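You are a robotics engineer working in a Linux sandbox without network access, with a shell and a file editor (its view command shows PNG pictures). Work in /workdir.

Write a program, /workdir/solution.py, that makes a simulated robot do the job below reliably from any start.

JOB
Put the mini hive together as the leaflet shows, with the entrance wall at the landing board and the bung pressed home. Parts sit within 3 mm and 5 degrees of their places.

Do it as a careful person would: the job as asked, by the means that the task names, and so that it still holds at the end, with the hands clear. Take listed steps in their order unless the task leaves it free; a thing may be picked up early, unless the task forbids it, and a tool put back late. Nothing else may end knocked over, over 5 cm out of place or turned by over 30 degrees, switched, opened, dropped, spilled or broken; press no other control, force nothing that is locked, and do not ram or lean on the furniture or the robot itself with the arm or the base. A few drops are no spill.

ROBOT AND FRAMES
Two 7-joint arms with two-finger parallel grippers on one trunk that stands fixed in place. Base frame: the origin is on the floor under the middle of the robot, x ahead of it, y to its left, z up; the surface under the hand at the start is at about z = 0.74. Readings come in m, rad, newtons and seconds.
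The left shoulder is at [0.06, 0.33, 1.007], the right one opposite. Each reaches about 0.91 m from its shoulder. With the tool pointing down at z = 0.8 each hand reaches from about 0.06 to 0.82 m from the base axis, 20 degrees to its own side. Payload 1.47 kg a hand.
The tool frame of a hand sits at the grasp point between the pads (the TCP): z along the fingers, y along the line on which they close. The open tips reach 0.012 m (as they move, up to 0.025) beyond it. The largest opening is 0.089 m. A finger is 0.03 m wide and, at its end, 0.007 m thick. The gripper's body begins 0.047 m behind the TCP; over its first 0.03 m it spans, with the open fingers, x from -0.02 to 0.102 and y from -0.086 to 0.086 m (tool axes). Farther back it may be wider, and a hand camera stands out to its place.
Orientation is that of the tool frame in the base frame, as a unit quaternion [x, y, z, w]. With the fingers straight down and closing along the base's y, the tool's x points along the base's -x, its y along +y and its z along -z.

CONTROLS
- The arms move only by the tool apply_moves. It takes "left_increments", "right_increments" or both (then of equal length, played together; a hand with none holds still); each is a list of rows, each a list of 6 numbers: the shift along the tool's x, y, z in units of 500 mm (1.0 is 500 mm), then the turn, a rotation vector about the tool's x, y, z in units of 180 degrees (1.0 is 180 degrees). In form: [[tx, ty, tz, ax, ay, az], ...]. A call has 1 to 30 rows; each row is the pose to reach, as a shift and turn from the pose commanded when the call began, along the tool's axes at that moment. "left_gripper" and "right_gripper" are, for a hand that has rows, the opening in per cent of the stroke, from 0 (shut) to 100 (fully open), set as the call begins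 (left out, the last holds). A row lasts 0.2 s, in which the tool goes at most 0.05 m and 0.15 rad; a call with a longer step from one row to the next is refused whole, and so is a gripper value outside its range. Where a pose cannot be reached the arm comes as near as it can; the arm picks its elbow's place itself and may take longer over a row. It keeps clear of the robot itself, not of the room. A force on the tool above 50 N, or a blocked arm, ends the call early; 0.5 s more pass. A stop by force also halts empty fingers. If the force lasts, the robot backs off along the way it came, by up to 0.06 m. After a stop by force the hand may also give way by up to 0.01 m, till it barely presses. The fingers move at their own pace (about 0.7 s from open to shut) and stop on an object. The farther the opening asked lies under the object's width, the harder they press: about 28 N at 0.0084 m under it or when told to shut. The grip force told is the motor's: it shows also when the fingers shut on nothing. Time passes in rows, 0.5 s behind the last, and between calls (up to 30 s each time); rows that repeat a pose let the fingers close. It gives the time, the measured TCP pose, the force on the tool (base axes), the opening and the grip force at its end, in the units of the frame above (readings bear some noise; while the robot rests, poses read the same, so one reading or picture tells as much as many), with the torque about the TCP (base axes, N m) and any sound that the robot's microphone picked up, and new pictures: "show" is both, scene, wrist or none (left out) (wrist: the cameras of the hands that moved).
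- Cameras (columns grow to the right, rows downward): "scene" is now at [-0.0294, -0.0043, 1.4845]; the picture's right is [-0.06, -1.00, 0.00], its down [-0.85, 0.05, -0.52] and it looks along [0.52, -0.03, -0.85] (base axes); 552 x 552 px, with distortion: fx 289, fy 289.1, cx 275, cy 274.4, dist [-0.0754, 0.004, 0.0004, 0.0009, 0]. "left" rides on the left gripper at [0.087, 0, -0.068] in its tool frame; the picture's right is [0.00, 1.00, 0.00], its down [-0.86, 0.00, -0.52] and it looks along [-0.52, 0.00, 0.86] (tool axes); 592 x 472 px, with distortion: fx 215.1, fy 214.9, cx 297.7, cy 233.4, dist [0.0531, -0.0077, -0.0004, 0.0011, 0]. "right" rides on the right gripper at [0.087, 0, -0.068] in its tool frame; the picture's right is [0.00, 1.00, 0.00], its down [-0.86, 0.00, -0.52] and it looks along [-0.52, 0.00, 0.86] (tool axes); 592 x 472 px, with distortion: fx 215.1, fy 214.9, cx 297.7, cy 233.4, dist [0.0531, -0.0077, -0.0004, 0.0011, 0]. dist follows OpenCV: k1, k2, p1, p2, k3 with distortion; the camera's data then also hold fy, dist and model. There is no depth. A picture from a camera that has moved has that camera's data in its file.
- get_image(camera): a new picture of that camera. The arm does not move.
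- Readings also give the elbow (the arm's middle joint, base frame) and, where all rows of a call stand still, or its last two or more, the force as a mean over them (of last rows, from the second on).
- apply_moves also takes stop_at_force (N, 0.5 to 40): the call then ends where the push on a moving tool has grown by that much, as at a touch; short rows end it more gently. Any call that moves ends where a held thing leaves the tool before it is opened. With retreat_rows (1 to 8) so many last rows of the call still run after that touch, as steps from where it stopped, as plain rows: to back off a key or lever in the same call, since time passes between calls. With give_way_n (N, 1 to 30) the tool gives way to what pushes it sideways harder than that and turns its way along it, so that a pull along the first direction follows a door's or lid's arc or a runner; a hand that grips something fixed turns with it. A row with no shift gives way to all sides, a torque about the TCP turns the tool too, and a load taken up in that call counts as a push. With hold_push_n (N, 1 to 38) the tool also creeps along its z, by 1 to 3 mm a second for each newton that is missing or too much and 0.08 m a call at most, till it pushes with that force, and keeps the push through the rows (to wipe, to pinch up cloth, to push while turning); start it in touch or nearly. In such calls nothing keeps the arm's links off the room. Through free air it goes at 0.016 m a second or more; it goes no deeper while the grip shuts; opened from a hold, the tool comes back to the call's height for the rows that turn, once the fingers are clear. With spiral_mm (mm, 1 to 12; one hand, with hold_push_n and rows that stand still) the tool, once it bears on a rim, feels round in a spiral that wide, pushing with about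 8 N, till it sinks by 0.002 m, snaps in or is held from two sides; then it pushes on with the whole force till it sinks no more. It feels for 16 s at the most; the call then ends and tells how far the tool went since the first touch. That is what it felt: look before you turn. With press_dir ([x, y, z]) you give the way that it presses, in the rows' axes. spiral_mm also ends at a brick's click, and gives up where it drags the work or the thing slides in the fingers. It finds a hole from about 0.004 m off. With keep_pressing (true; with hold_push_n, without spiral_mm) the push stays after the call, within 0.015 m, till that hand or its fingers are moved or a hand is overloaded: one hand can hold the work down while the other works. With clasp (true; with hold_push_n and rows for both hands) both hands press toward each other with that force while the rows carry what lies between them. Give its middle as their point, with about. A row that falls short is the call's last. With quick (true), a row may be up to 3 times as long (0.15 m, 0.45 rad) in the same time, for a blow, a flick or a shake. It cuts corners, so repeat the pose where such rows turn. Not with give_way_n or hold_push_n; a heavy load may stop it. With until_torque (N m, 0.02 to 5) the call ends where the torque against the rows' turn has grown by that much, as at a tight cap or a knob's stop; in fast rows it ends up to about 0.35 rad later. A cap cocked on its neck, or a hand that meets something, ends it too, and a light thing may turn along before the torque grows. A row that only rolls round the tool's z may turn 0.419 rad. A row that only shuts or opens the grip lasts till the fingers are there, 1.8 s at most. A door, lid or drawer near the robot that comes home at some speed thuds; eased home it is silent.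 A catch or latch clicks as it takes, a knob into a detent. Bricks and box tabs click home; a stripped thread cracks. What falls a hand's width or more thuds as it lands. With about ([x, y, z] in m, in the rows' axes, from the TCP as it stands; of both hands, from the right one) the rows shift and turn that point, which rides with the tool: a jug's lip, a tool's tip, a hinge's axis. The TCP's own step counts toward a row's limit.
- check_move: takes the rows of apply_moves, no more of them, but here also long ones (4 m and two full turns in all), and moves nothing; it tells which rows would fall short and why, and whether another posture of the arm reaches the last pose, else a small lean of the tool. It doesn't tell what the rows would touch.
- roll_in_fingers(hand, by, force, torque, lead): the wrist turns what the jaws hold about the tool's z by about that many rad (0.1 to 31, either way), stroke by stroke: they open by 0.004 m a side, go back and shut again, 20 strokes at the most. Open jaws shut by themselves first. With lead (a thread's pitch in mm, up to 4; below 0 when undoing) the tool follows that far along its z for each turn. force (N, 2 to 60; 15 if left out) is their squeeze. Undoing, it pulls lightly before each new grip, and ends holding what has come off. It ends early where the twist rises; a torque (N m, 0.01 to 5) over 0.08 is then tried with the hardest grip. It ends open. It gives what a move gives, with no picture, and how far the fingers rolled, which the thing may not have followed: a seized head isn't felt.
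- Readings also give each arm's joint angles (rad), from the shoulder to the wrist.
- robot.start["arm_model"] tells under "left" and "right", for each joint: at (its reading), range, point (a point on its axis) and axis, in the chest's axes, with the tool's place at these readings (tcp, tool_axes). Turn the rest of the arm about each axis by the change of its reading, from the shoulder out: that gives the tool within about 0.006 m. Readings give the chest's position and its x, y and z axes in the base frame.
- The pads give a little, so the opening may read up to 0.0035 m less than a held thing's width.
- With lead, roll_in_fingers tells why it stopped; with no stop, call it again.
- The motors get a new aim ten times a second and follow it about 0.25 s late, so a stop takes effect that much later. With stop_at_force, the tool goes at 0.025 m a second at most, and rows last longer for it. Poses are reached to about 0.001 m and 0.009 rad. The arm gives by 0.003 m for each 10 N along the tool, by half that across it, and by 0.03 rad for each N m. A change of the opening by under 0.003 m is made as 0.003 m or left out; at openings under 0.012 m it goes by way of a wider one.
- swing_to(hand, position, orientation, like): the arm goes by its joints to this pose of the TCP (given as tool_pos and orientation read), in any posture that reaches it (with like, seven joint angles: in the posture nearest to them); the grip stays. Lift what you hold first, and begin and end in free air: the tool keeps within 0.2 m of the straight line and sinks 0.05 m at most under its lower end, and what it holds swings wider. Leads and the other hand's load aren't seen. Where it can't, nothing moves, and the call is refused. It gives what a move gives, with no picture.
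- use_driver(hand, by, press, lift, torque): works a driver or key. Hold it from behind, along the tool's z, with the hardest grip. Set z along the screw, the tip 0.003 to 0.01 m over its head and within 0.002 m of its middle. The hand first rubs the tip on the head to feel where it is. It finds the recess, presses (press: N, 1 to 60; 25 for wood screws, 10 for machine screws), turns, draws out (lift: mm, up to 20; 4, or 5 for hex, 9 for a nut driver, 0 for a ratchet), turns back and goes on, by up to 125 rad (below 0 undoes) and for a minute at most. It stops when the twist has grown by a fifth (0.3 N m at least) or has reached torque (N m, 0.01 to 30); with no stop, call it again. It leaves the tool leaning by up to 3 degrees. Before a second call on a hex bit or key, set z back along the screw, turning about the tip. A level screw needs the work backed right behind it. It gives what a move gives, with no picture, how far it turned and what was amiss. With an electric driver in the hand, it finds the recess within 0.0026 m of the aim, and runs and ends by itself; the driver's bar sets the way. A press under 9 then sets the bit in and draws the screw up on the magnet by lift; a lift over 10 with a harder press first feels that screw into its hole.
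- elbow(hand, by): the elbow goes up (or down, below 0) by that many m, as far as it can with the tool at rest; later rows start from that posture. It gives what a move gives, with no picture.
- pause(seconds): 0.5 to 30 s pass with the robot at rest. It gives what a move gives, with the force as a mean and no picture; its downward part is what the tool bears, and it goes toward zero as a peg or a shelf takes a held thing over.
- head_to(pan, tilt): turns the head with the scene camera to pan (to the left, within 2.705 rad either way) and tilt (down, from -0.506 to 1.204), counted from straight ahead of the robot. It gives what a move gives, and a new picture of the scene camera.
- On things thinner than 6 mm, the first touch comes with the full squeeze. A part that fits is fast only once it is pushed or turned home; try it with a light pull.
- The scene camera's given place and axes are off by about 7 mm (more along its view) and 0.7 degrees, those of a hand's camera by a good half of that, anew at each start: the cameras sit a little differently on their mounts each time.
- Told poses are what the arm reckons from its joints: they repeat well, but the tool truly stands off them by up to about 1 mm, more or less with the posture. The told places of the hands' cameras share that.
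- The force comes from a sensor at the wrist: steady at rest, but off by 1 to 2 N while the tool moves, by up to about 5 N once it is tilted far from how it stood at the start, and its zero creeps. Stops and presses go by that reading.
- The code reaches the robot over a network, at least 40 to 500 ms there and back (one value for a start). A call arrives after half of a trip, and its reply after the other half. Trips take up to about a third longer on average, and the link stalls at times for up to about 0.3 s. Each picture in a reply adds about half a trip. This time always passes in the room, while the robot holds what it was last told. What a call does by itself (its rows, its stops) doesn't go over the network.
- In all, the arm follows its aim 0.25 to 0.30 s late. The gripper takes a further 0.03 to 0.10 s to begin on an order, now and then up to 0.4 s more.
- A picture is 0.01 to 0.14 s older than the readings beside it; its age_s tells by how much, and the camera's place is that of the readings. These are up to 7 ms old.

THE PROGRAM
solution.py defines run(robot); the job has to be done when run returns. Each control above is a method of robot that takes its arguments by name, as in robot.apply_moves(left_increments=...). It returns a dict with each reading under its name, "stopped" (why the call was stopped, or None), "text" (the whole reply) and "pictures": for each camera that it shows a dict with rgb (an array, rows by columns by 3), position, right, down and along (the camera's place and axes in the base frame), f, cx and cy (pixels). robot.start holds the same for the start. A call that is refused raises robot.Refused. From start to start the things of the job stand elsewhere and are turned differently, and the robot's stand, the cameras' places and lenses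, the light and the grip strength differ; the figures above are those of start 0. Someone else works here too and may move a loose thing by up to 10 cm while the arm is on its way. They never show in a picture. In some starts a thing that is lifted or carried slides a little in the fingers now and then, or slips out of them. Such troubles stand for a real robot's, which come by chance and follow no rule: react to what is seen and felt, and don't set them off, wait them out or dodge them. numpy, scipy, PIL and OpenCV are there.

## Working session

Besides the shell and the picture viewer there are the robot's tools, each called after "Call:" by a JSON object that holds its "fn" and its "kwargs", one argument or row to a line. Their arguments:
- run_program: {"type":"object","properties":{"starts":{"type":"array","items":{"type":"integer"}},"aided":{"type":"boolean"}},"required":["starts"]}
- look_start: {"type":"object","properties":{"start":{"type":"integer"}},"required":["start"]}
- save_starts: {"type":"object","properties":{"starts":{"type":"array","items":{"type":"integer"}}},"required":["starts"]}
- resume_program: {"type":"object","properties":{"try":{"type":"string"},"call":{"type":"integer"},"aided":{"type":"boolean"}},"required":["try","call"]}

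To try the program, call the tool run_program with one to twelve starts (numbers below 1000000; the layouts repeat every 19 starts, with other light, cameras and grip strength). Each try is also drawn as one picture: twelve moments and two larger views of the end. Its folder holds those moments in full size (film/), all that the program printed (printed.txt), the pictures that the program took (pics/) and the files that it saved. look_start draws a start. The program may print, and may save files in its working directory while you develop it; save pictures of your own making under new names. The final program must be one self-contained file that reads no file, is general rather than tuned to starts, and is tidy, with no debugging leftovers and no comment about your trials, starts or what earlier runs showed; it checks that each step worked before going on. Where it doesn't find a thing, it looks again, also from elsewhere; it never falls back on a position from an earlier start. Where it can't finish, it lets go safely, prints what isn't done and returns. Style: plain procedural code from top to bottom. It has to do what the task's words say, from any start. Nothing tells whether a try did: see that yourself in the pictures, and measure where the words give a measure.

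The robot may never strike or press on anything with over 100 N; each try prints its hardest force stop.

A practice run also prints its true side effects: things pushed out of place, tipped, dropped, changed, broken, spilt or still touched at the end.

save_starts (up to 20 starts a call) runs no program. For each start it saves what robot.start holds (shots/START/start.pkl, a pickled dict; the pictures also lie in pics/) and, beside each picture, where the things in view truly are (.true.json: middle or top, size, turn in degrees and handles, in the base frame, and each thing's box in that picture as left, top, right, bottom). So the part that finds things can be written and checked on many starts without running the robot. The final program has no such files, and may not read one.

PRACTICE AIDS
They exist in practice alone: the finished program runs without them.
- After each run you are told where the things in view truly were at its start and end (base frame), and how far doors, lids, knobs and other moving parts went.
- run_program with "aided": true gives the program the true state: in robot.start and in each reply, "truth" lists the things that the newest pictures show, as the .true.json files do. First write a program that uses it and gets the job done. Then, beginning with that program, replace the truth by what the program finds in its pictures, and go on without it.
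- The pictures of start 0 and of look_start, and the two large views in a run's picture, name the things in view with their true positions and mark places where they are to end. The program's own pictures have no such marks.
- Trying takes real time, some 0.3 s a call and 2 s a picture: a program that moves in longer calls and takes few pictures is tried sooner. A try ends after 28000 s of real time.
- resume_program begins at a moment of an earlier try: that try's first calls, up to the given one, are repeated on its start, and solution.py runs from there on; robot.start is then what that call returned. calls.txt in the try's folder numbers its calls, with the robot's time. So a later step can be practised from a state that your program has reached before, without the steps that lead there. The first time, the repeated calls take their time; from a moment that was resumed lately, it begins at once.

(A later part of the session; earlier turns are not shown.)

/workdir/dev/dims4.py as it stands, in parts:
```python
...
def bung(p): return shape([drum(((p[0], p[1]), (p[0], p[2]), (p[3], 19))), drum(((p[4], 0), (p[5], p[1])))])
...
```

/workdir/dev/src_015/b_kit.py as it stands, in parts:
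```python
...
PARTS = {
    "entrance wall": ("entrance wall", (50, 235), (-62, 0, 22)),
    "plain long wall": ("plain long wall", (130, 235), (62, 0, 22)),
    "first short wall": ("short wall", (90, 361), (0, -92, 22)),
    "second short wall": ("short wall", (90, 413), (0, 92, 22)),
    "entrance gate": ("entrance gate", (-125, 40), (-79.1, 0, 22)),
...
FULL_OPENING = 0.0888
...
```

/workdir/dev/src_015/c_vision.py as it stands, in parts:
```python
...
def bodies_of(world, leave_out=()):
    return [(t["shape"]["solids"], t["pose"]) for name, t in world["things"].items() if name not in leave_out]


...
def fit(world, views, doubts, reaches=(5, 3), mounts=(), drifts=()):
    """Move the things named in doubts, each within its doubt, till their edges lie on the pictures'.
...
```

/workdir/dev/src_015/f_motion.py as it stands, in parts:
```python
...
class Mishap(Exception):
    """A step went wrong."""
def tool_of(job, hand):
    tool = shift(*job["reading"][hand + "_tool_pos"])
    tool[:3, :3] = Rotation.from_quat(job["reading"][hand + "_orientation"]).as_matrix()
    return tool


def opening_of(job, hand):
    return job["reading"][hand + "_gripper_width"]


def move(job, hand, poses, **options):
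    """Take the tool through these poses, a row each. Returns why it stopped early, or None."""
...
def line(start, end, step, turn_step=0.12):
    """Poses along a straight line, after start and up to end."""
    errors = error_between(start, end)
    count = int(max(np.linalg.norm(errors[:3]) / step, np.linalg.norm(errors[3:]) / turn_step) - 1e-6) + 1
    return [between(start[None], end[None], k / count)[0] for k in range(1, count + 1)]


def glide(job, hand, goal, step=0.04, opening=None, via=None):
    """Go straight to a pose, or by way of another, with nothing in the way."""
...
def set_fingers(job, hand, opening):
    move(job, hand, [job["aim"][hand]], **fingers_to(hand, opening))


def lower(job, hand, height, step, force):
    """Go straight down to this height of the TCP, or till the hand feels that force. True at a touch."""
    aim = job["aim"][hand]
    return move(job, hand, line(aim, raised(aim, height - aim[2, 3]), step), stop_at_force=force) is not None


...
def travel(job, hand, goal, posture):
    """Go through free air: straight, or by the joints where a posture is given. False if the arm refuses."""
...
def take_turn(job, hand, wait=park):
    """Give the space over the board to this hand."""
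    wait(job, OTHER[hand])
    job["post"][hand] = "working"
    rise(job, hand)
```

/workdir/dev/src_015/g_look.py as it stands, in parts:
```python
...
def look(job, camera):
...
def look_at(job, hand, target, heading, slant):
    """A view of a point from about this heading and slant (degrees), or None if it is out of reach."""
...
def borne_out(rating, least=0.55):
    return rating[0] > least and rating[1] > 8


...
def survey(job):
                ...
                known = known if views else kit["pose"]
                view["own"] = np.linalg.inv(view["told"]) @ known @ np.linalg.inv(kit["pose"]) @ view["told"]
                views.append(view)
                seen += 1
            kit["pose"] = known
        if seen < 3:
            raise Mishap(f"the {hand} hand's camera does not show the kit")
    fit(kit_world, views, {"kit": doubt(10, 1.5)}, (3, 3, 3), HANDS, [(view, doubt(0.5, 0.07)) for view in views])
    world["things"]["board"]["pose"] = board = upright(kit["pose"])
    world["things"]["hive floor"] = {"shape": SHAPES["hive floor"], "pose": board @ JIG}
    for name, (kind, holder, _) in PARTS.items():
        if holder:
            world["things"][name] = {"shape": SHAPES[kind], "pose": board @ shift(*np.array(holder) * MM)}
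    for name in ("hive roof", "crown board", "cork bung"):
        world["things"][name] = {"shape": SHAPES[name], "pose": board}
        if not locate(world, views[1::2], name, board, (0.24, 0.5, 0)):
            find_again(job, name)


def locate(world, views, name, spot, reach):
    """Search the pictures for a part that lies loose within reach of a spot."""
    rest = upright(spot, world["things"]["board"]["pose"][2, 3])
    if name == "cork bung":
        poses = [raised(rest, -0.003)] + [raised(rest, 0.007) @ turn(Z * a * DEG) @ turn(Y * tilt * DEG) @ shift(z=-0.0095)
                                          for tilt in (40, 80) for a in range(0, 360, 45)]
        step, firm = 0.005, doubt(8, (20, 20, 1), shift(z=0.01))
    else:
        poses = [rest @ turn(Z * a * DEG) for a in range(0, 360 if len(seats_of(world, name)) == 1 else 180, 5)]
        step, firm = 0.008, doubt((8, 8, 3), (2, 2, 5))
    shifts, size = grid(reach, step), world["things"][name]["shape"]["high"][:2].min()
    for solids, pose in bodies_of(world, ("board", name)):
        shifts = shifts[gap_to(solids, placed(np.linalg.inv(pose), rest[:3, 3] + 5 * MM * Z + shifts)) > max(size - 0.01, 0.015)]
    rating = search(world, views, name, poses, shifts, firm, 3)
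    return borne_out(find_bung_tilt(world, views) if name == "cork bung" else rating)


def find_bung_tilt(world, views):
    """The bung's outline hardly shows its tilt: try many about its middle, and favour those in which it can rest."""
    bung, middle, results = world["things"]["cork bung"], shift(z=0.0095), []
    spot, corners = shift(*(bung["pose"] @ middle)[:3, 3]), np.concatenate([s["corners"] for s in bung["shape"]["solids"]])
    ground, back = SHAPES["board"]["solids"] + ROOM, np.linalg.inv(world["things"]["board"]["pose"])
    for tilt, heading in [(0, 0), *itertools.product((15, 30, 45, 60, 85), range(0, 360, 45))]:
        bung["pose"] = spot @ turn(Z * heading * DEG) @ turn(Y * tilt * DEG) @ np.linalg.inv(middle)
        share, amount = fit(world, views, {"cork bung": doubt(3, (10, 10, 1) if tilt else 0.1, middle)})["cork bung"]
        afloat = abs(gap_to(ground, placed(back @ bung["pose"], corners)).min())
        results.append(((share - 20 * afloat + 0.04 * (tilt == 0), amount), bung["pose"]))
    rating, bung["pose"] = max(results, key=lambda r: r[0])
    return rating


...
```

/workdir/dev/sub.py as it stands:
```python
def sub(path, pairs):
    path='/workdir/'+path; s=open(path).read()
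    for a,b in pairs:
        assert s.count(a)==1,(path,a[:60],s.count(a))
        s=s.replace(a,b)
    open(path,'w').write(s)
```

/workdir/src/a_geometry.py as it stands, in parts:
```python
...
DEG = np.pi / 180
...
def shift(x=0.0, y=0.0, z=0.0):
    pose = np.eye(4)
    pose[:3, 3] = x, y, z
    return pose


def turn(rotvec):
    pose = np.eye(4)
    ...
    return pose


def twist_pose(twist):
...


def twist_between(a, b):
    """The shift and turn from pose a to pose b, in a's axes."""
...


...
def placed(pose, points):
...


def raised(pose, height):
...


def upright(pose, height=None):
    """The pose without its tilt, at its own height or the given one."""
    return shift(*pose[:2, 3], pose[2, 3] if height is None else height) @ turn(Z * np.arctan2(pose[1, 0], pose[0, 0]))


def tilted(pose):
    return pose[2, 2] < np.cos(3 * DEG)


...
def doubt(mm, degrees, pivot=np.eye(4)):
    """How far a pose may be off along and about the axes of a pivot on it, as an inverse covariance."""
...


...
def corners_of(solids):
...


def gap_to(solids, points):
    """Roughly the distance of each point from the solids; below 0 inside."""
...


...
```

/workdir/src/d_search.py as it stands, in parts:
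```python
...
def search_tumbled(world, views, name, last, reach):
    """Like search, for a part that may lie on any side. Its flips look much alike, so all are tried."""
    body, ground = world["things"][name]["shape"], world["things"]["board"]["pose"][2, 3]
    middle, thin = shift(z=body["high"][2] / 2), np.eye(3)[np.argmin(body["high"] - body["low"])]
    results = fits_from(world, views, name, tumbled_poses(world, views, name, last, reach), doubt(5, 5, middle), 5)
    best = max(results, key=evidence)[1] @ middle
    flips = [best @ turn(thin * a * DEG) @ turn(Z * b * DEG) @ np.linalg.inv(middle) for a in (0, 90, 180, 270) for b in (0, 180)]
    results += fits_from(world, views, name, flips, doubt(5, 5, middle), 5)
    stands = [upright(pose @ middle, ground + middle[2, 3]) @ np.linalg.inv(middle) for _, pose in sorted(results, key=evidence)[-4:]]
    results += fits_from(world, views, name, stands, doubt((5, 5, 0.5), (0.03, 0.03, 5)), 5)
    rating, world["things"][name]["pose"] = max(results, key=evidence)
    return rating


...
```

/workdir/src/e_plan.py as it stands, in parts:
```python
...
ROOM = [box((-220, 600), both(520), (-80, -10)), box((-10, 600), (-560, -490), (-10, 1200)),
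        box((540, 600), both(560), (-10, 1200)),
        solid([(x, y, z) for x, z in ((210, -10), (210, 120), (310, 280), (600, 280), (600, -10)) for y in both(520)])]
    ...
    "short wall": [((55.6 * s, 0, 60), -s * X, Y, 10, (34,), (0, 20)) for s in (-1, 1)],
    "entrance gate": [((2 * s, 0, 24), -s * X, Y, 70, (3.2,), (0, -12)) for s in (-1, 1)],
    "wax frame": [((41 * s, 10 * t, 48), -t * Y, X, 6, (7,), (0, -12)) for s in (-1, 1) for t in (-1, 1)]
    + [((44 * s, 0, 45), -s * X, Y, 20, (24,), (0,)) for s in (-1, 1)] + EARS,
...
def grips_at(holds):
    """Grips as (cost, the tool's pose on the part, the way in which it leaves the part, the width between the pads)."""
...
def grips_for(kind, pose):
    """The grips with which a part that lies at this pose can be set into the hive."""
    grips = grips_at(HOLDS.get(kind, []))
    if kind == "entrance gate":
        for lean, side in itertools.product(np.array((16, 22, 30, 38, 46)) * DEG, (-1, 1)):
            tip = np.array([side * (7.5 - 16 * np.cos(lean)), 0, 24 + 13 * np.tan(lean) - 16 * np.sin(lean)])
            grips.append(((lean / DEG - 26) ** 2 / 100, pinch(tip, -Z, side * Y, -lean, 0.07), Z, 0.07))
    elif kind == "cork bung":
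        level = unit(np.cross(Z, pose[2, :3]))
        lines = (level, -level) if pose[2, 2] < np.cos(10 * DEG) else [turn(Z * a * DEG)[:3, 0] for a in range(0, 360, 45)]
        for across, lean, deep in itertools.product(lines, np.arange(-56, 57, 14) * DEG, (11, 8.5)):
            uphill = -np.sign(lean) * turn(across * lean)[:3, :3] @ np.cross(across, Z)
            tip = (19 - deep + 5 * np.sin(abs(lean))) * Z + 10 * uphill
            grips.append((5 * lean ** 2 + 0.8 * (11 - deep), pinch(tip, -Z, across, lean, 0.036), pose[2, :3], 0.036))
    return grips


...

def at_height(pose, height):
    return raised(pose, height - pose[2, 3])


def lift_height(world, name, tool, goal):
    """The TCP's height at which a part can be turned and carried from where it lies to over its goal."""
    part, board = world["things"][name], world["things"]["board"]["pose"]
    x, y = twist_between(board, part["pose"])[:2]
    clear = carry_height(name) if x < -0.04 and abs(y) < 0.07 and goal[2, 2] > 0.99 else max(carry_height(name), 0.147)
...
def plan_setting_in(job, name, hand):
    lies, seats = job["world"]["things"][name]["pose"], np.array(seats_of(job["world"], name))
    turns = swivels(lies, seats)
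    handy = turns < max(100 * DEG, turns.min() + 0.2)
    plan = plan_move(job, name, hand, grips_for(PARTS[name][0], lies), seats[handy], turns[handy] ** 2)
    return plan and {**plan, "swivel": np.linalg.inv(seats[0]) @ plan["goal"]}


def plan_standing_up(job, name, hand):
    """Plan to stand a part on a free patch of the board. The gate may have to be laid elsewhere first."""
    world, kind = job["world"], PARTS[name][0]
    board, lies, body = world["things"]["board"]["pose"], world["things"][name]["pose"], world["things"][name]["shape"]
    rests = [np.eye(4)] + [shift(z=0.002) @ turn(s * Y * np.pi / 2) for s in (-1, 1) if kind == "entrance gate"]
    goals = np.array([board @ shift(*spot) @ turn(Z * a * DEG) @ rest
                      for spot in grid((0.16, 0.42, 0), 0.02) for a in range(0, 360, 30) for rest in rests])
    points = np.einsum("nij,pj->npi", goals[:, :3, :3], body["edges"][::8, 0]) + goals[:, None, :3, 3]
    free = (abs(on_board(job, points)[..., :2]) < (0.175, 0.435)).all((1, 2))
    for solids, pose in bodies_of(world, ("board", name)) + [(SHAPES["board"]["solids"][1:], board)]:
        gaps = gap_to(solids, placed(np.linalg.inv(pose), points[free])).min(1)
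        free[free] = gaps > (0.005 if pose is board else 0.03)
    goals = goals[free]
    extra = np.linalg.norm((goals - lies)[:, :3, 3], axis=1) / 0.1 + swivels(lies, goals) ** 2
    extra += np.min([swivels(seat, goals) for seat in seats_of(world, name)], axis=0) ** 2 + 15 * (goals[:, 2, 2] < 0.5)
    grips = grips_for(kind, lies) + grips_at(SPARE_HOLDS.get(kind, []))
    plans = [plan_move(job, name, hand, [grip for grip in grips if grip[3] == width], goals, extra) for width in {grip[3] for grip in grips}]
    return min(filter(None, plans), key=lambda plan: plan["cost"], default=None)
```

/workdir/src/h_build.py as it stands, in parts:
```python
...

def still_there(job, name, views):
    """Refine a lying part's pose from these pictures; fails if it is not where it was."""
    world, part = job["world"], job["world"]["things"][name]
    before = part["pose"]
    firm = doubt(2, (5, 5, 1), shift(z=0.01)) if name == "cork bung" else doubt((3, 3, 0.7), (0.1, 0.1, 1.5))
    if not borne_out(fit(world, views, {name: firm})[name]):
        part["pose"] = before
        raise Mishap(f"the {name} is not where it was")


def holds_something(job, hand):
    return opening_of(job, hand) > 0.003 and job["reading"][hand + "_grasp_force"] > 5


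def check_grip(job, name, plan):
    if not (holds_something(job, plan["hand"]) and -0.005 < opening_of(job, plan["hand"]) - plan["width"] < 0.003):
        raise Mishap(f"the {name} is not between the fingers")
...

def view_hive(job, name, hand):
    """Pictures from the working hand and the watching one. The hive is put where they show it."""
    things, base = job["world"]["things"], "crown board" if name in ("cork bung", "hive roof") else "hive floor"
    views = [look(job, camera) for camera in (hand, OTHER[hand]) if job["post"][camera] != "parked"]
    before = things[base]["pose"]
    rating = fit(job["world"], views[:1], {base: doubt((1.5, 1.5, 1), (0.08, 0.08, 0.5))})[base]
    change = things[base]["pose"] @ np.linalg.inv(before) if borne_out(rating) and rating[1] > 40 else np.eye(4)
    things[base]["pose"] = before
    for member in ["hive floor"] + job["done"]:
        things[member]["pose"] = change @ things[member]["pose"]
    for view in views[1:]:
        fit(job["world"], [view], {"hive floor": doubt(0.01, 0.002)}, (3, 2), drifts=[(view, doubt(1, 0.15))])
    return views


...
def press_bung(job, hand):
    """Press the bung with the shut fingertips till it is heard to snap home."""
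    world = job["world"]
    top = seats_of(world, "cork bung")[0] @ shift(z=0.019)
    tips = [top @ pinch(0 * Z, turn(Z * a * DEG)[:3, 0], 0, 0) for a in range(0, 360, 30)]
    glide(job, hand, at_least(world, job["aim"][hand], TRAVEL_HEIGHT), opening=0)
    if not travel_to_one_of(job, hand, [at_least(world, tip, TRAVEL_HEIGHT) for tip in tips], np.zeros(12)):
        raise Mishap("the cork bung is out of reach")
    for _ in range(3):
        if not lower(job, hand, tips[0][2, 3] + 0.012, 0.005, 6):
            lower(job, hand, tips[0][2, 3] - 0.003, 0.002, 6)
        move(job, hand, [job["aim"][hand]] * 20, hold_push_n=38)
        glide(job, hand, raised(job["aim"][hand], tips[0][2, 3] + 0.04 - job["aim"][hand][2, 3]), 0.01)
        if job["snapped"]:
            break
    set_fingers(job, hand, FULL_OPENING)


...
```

```bash
cd /workdir; python3 - <<'E'
import sys; sys.path.insert(0,'dev')
from sub import sub
sub('src/f_motion.py',[('''def lower(job, hand, height, step, force):
    """Go straight down to this height of the TCP, or till the hand feels that force. True at a touch."""
    aim = job["aim"][hand]
    return move(job, hand, line(aim, raised(aim, height - aim[2, 3]), step), stop_at_force=force) is not None
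''','''def feel(job, hand, goal, step, force):
    """Go straight to a pose, or till the hand feels that force. True at a touch."""
    return move(job, hand, line(job["aim"][hand], goal, step), stop_at_force=force) is not None


def lower(job, hand, height, step, force):
    return feel(job, hand, at_height(job["aim"][hand], height), step, force)
''')])
sub('src/e_plan.py',[('''    "entrance gate": [((2 * s, 0, 24), -s * X, Y, 70, (3.2,), (0, -12)) for s in (-1, 1)],
''',''),
('''    if kind == "entrance gate":
        for lean, side''','''    if kind == "entrance gate":
        if abs(pose[2, 0]) > 0.7:
            grips += grips_at([((2 * s, 0, 22), -s * X, Y, 70, (3.2,), (0, -8)) for s in (-1, 1)])
        for lean, side'''),
('''    handy = turns < max(100 * DEG, turns.min() + 0.2)
''','''    handy = (turns < max(100 * DEG, turns.min() + 0.2)) | (tilted(lies) and name != "cork bung")
'''),
('''    """Plan to stand a part on a free patch of the board. The gate may have to be laid elsewhere first."""''',
 '''    """Plan to stand a part on a free patch of the board, for a better grip. The thin gate is laid flat instead."""'''),
('''    rests = [np.eye(4)] + [shift(z=0.002) @ turn(s * Y * np.pi / 2) for s in (-1, 1) if kind == "entrance gate"]
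''','''    rests = [shift(z=0.002) @ turn(s * Y * np.pi / 2) for s in (-1, 1)] if kind == "entrance gate" else [np.eye(4)]
'''),
(''' ** 2 + 15 * (goals[:, 2, 2] < 0.5)
''',''' ** 2
'''),
('''def at_height(pose, height):
    return raised(pose, height - pose[2, 3])


''',''),
])
sub('src/a_geometry.py',[('''def upright(pose, height=None):
    """The pose without its tilt, at its own height or the given one."""
    return shift(*pose[:2, 3], pose[2, 3] if height is None else height) @ turn(Z * np.arctan2(pose[1, 0], pose[0, 0]))
''','''def at_height(pose, height):
    return raised(pose, height - pose[2, 3])


def upright(pose, height):
    """The pose without its tilt, at this height."""
    return shift(*pose[:2, 3], height) @ turn(Z * np.arctan2(pose[1, 0], pose[0, 0]))
'''),('np.cos(3 * DEG)','np.cos(1.5 * DEG)')])
sub('src/g_look.py',[('board = upright(kit["pose"])','board = upright(kit["pose"], kit["pose"][2, 3])'),
('np.concatenate([s["corners"] for s in bung["shape"]["solids"]])','corners_of(bung["shape"]["solids"])'),
('''        if not locate(world, views[1::2], name, board, (0.24, 0.5, 0)):
''','''        if not borne_out(locate(world, views[1::2], name, board, (0.24, 0.5, 0))):
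'''),
('''    """Search the pictures for a part that lies loose within reach of a spot."""''','''    """Search the pictures for a loose part that rests within reach of a spot; returns how well it fits."""'''),
('''    for solids, pose in bodies_of(world, ("board", name)):
        shifts =''','''    shifts = shifts[gap_to(ROOM[:1], placed(np.linalg.inv(board), rest[:3, 3] + shifts)) < 0.015]
    for solids, pose in bodies_of(world, ("board", name)):
        shifts ='''),
('''    rest = upright(spot, world["things"]["board"]["pose"][2, 3])
''','''    board = world["things"]["board"]["pose"]
    rest = upright(spot, board[2, 3])
'''),
('''    return borne_out(find_bung_tilt(world, views) if name == "cork bung" else rating)
''','''    return find_bung_tilt(world, views) if name == "cork bung" else rating
'''),
('''    world = job["world"]
    board, last = world["things"]["board"]["pose"], world["things"][name]["pose"]
    for spot, reach in [(last, 0.13)] + [(board @ shift(y=y), 0.24) for y in (-0.28, 0, 0.28)]:
        hand = "left" if spot[1, 3] > 0 else "right"
        take_turn(job, hand)
        set_fingers(job, hand, FULL_OPENING)
        views = [look_at(job, hand, spot[:3, 3], heading, slant) for heading, slant in ((0, 12), (-50, 28), (50, 28))]
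        if locate(world, [v for v in views if v], name, spot, (reach, reach, 0)):
            return
    world["things"][name]["pose"] = last
''','''    world, part = job["world"], job["world"]["things"][name]
    board, last = world["things"]["board"]["pose"], part["pose"]
    for spot, reach in [(upright(last, board[2, 3]), 0.15)] + [(board @ shift(y=y), 0.24) for y in (-0.28, 0, 0.28)]:
        hand = "left" if spot[1, 3] > 0 else "right"
        take_turn(job, hand)
        set_fingers(job, hand, FULL_OPENING)
        views = list(filter(None, [look_at(job, hand, spot[:3, 3], *angles) for angles in ((0, 12), (-50, 28), (50, 28))]))
        if views and PARTS[name][0] not in PAINTS:
            if borne_out(locate(world, views, name, spot, (reach, reach, 0)), 0.55 if name == "cork bung" else 0.72):
                return
        if views and name != "cork bung" and borne_out(search_tumbled(world, views, name, spot, reach), 0.62):
            return
    part["pose"] = last
'''),
])
sub('src/d_search.py',[('''    rating, world["things"][name]["pose"] = max(results, key=evidence)
    return rating
''','''    for solids, other in bodies_of(world, ("board", name)):
        results = [r for r in results if np.median(gap_to(solids, placed(np.linalg.inv(other) @ r[1], body["edges"][:, 0]))) > 0.003]
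    rating, pose = max(results, key=evidence, default=((0, 0), last))
    if PARTS[name][0] == "short wall":
        pose = max((pose @ middle @ turn(X * a) @ np.linalg.inv(middle) for a in (0, np.pi)), key=lambda flip: flip[2, 2])
    world["things"][name]["pose"] = pose
    return rating
'''),
('''    """Like search, for a part that may lie on any side. Its flips look much alike, so all are tried."""''',
'''    """Like search, for a part that may lie on any side, but not where another one is. All its flips are tried."""''')])
E
cat > /tmp/h_new.py <<'E'
def still_there(job, name, views):
    """Refine a lying part's pose from these pictures; fails if it is not where it was."""
    world, part = job["world"], job["world"]["things"][name]
    before, middle = part["pose"], shift(z=part["shape"]["high"][2] / 2)
    if name == "cork bung":
        firm = doubt(2, (5, 5, 1), middle)
    else:
        firm = doubt(1.5, 1, middle) if tilted(before) else doubt((3, 3, 0.7), (0.1, 0.1, 1.5))
    if not borne_out(fit(world, views, {name: firm})[name]):
        part["pose"] = before
        raise Mishap(f"the {name} is not where it was")


def holds_something(job, hand):
    return opening_of(job, hand) > 0.003 and job["reading"][hand + "_grasp_force"] > 5


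def check_grip(job, name, plan):
    if not (holds_something(job, plan["hand"]) and -0.005 < opening_of(job, plan["hand"]) - plan["width"] < 0.003):
        raise Mishap(f"the {name} is not between the fingers")


def backed_off(plan):
    """The tool's pose on the part when the fingers are just clear of it."""
    return shift(*0.045 * plan["out"]) @ plan["tool"]


def take(job, name, plan):
    """Grip a part and lift it."""
    hand, part = plan["hand"], job["world"]["things"][name]
    if not travel(job, hand, plan["entry"], plan["posture"]):
        raise Mishap(f"the {hand} arm finds no way to the {name}")
    if opening_of(job, hand) < 0.08:
        set_fingers(job, hand, FULL_OPENING)
    still_there(job, name, [look(job, hand)])
    set_fingers(job, hand, min(plan["width"] + 0.014, 0.086))
    glide(job, hand, part["pose"] @ backed_off(plan))
    still_there(job, name, [look(job, hand)])
    goal = part["pose"] @ plan["tool"]
    glide(job, hand, part["pose"] @ backed_off(plan))
    if feel(job, hand, goal, 0.005, 6):
        raise Mishap(f"the fingers met something beside the {name}")
    # The pads centre and square a flat part, but leave it as it lies within their plane.
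    keep = (1, 0, 1, 0, 1, name == "entrance gate")
    plan["tool"] = plan["tool"] @ twist_pose(twist_between(goal, tool_of(job, hand)) * keep)
    set_fingers(job, hand, 0)
    check_grip(job, name, plan)
    plan["origin"] = part["pose"]
    glide(job, hand, raised(goal, 0.02), 0.007)
    glide(job, hand, at_height(goal, plan["lift"]), 0.03)
E
python3 - <<'E'
s=open('/workdir/src/h_build.py').read()
a=s.index('def still_there'); b=s.index('def view_hive')
s=s[:a]+open('/tmp/h_new.py').read()+'\n\n'+s[b:]
open('/workdir/src/h_build.py','w').write(s)
E
grep -n "upright(" src/*.py; sed -n 40,90p runs/015_start1/log.txt | cut -c1-190; echo; tail -30 runs/016_start1/log.txt | cut -c1-190
```

```text
src/a_geometry.py:81:def upright(pose, height):
src/d_search.py:173:    stands = [upright(pose @ middle, ground + middle[2, 3]) @ np.linalg.inv(middle) for _, pose in sorted(results, key=evidence)[-4:]]
src/g_look.py:54:    kit["pose"] = upright(kit["pose"], TABLE_HEIGHT + 0.01)
src/g_look.py:74:    world["things"]["board"]["pose"] = board = upright(kit["pose"], kit["pose"][2, 3])
src/g_look.py:88:    rest = upright(spot, board[2, 3])
src/g_look.py:122:    for spot, reach in [(upright(last, board[2, 3]), 0.15)] + [(board @ shift(y=y), 0.24) for y in (-0.28, 0, 0.28)]:
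  18    32    fit#39 cork bung q0.55 n194 [-1.0 -0.1 -0.8 | -0.21 -4.19 0.01]
  18    32    fit#40 cork bung q0.58 n196 [-0.1 0.5 -0.4 | 2.70 -9.13 -0.06]
  18    32    fit#41 cork bung q0.45 n181 [-1.8 0.1 -0.2 | 1.49 -1.32 0.00]
  18    32    fit#42 cork bung q0.44 n172 [-1.6 -0.5 -0.7 | -1.95 -6.02 0.02]
  18    32    fit#43 cork bung q0.48 n149 [-3.6 -0.9 -0.6 | -3.54 3.43 0.01]
  18    32    fit#44 cork bung q0.44 n163 [-3.7 1.6 0.5 | 4.35 -2.18 -0.01]
  18    32    fit#45 cork bung q0.47 n187 [-4.0 0.1 -0.4 | -3.18 0.60 0.06]
  18    32    fit#46 cork bung q0.35 n153 [0.3 -0.1 -1.0 | 1.27 -1.32 0.02]
  18    32    fit#47 cork bung q0.48 n164 [-4.1 -0.5 -2.2 | -2.36 6.46 -0.05]
  18    32    fit#48 cork bung q0.44 n166 [-4.6 -0.4 0.1 | 2.11 2.20 0.01]
  18    32    fit#49 cork bung q0.44 n156 [-2.7 1.1 -1.3 | 5.91 4.17 -0.04]
  18    32    fit#50 cork bung q0.38 n169 [-2.1 -0.5 -1.5 | -4.24 5.09 0.01]
  18    32    fit#51 cork bung q0.42 n165 [-1.9 -0.1 0.6 | 0.92 1.12 0.01]
  18    32    fit#52 cork bung q0.41 n164 [-3.7 1.1 -2.0 | 5.97 10.45 0.04]
  18    32    fit#53 cork bung q0.41 n159 [-3.6 -0.1 -1.7 | -0.85 6.31 0.01]
  18    32 mount left [0.3 -0.1 9.0 | -0.44 0.02 -0.02]
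  18    32 mount right [-1.5 5.6 -0.6 | -0.27 -0.48 -0.06]
  18    32 board [419.9 -199.7 750.9 | 0.00 0.00 -0.00]
  18    32 ==== STATE 0 entrance wall
  19    45    swing right
  20    47    fingers 0.0 -> 0.0 F [0.1, -1.0, -0.1]
  20    47 WATCH right watching [-215.2 -276.3 300.1 | -26.08 134.17 41.76] [-0.6 -0.6 -0.2  2.5  0.7  1.4  1.8]
  20    47 PLAN entrance wall left cost 0.5 lean 0 x [-0. -1.  0.] tcp [ 4.  0. 94.]
  22    49    fit#54 entrance wall q0.98 n99 [-0.5 -0.5 -0.2 | -0.01 -0.01 -0.01]
  24    51    fit#55 entrance wall q0.96 n127 [-0.1 0.5 -0.0 | 0.00 -0.02 -0.01]
  26    55    lower free left -0.6 step 5 F [0.2, -0.2, 0.0] M [0.03, 0.02, -0.01]
  27    56    fingers 0.0 -> 18.1 F [-0.6, 0.5, 1.8]
  32    61    fit#56 hive floor q0.89 n307 [-0.2 -0.7 -0.2 | 0.01 0.02 0.01]
  32    61    fit#57 hive floor q0.88 n325 [-0.0 0.0 0.0 | -0.00 0.00 -0.00]
  32    61    own [-0.3 -0.0 -0.1 | -0.08 0.05 0.13]
  32    61    search#58 entrance wall q0.59 n214 [ 426.5 -201.8  896.9] yaw 0.3 tilt 1.5 0.5s
  32    61    fit#59 entrance wall q0.56 n214 [-0.8 0.0 -0.4 | -0.08 0.05 -0.12]
  32    61    off seat [-0.9 0.7 126.3 | -0.10 0.03 0.03] 
  34    64    lower free left -0.6 step 5 F [0.0, -0.1, -1.0] M [0.0, 0.0, 0.0]
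  36    64    fit#60 hive floor q0.87 n322 [0.0 0.1 -0.1 | -0.01 -0.01 -0.01]
  36    64    fit#61 hive floor q0.88 n313 [0.0 0.0 0.0 | -0.00 0.00 0.00]
  36    64    own [-0.1 -0.1 -0.0 | -0.07 0.05 0.12]
  36    64    search#62 entrance wall q0.74 n212 [ 427.3 -201.2  880.3] yaw -0.0 tilt 0.3 0.4s
  36    64    fit#63 entrance wall q0.56 n212 [-0.6 0.4 -0.7 | -0.05 -0.06 0.01]
  36    64    off seat [-0.4 -0.9 107.7 | -0.31 -0.15 0.00] SLID [0.3 -1.1 -3.2 | -0.14 -0.29 -0.00]
  46    78    lower free left 0.3 step 1 F [-0.9, -0.4, -1.0] M [-0.02, 0.04, 0.06]
  47    84    lower free left -0.3 step 4 F [0.7, -0.2, -1.0] M [0.03, 0.03, 0.04]
  48    86    lower TOUCH left 4.8 step 1 F [-0.3, 1.2, 0.7] M [-0.24, 0.15, 0.08]
  49    87    fingers 22.6 -> 22.1 F [0.0, -0.3, 0.1]
  53    90    fit#64 hive floor q0.84 n402 [0.2 -0.4 -0.0 | -0.01 0.02 -0.19]
  53    90    fit#65 hive floor q0.85 n320 [0.0 -0.0 -0.0 | -0.00 -0.00 0.00]
  53    90    own [0.1 -0.0 -0.1 | -0.05 0.01 0.15]
  53    90    fit#66 entrance wall q0.92 n180 [0.5 0.1 0.4 | 0.14 -0.10 0.03]
  53    90 HOME entrance wall [0.5 0.1 0.4 | 0.14 -0.10 0.03]
  53    90 ==== STATE 1 plain long wall
  54    92 PLAN plain long wall left cost 1.7 lean 24 x [-0.  -0.9  0.4] tcp [-4. 10. 98.]
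tail: cannot open 'runs/016_start1/log.txt' for reading: No such file or directory
```

```bash
cd /workdir; sed -n 91,125p runs/015_start1/log.txt | cut -c1-190; ls runs/016_start1; cat dev/ov.py
```

```text
  56    95    fit#67 plain long wall q0.98 n91 [-0.8 0.3 -0.4 | -0.00 -0.00 0.01]
  58    96    fit#68 plain long wall q0.96 n143 [0.3 0.3 -0.2 | 0.01 0.00 0.02]
  60   100    lower free left -0.4 step 5 F [0.0, -0.2, 0.2] M [0.04, 0.01, 0.0]
  61   101    fingers 0.0 -> 18.1 F [0.5, -0.2, 0.5]
  66   107    fit#69 hive floor q0.91 n152 [-0.3 0.6 0.1 | -0.01 -0.00 0.09]
  66   107    fit#70 hive floor q0.86 n366 [0.0 -0.0 0.0 | -0.00 0.00 0.00]
  66   107    own [0.3 -0.2 0.1 | -0.05 0.08 0.11]
  66   107    search#71 plain long wall q0.32 n250 [ 552.3 -206.4  890.1] yaw -0.0 tilt 7.5 0.4s
  66   107    fit#72 plain long wall q0.37 n231 [-0.5 0.3 0.3 | -0.01 -0.02 -0.00]
  66   107 MISHAP the plain long wall sits askew in the fingers
  69   121    lower TOUCH left 2.2 step 4 F [0.0, 0.1, 0.4] M [-0.15, 0.06, -0.05]
  70   122    fingers 22.6 -> 22.5 F [0.4, 0.0, 0.1]
  78   142    swing left
  80   148    swing left
  81   148    search#73 plain long wall q0.79 n280 [549.4  36.1 749.6] yaw -179.8 tilt 0.8 1.6s
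  83   153    fingers 0.0 -> 0.0 F [-0.1, -1.2, -0.3]
  83   153 PLAN plain long wall left None
  85   158 PLAN plain long wall right None
  86   161 PLAN plain long wall left None
  86   161 MISHAP the plain long wall is out of reach
  87   162 real 224 s, cpu 23 s
calls.txt
film
film.png
pics
printed.txt
solution.py
from T import *
import sys
def rec(run):
    return pickle.load(open(f'/workdir/runs/{run}/rec.pkl','rb'))
def picfile(run,call,cam):
    d=f'/workdir/runs/{run}/'
    if not call: return d+f'pics/000_{cam}.png'
    calls=[int(l.split()[0]) for l in open(d+'calls.txt') if 'get_image' in l or 'head_to' in l]
    fs=sorted((f for f in glob.glob(d+'pics/*.png') if '/000_' not in f),key=lambda f:int(f.split('/')[-1].split('_')[0]))
    return fs[calls.index(call)]
def getw(run,k,R=None):
    r=(R or rec(run))[k]; w={'mount':r['mount'],'things':{}}
    for n,p in r['poses'].items(): w['things'][n]={'shape':packed_kit() if n=='kit' else SHAPES[PARTS[n][0] if n in PARTS else n],'pose':p}
    vs=[]
    for x in r['views']:
        v=V(picfile(run,x['call'],x['camera'])); v['told']=x.get('told',v['told']); v['own']=x['own']; v['blockers']=x['blockers']; vs.append(v)
    return w,vs,r['names']
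if __name__=='__main__':
    run=sys.argv[1]; R=rec(run); ims=[]; ks=sys.argv[2:]
    for k in ks:
        k,_,i=k.partition('.'); w,vs,names=getw(run,int(k),R)
        if 'hive floor' in w['things'] and 'hive floor' not in names: names=names+['hive floor']
        ims.append(overlay(w,vs[int(i or 0)],names,s=2 if len(ks)<5 else 1))
    sheet(ims,2 if len(ks)<5 else 3)
```

```bash
cd /workdir/dev; python3 ov.py 015_start1 72.0 72.1
```

```text
(no output)
```

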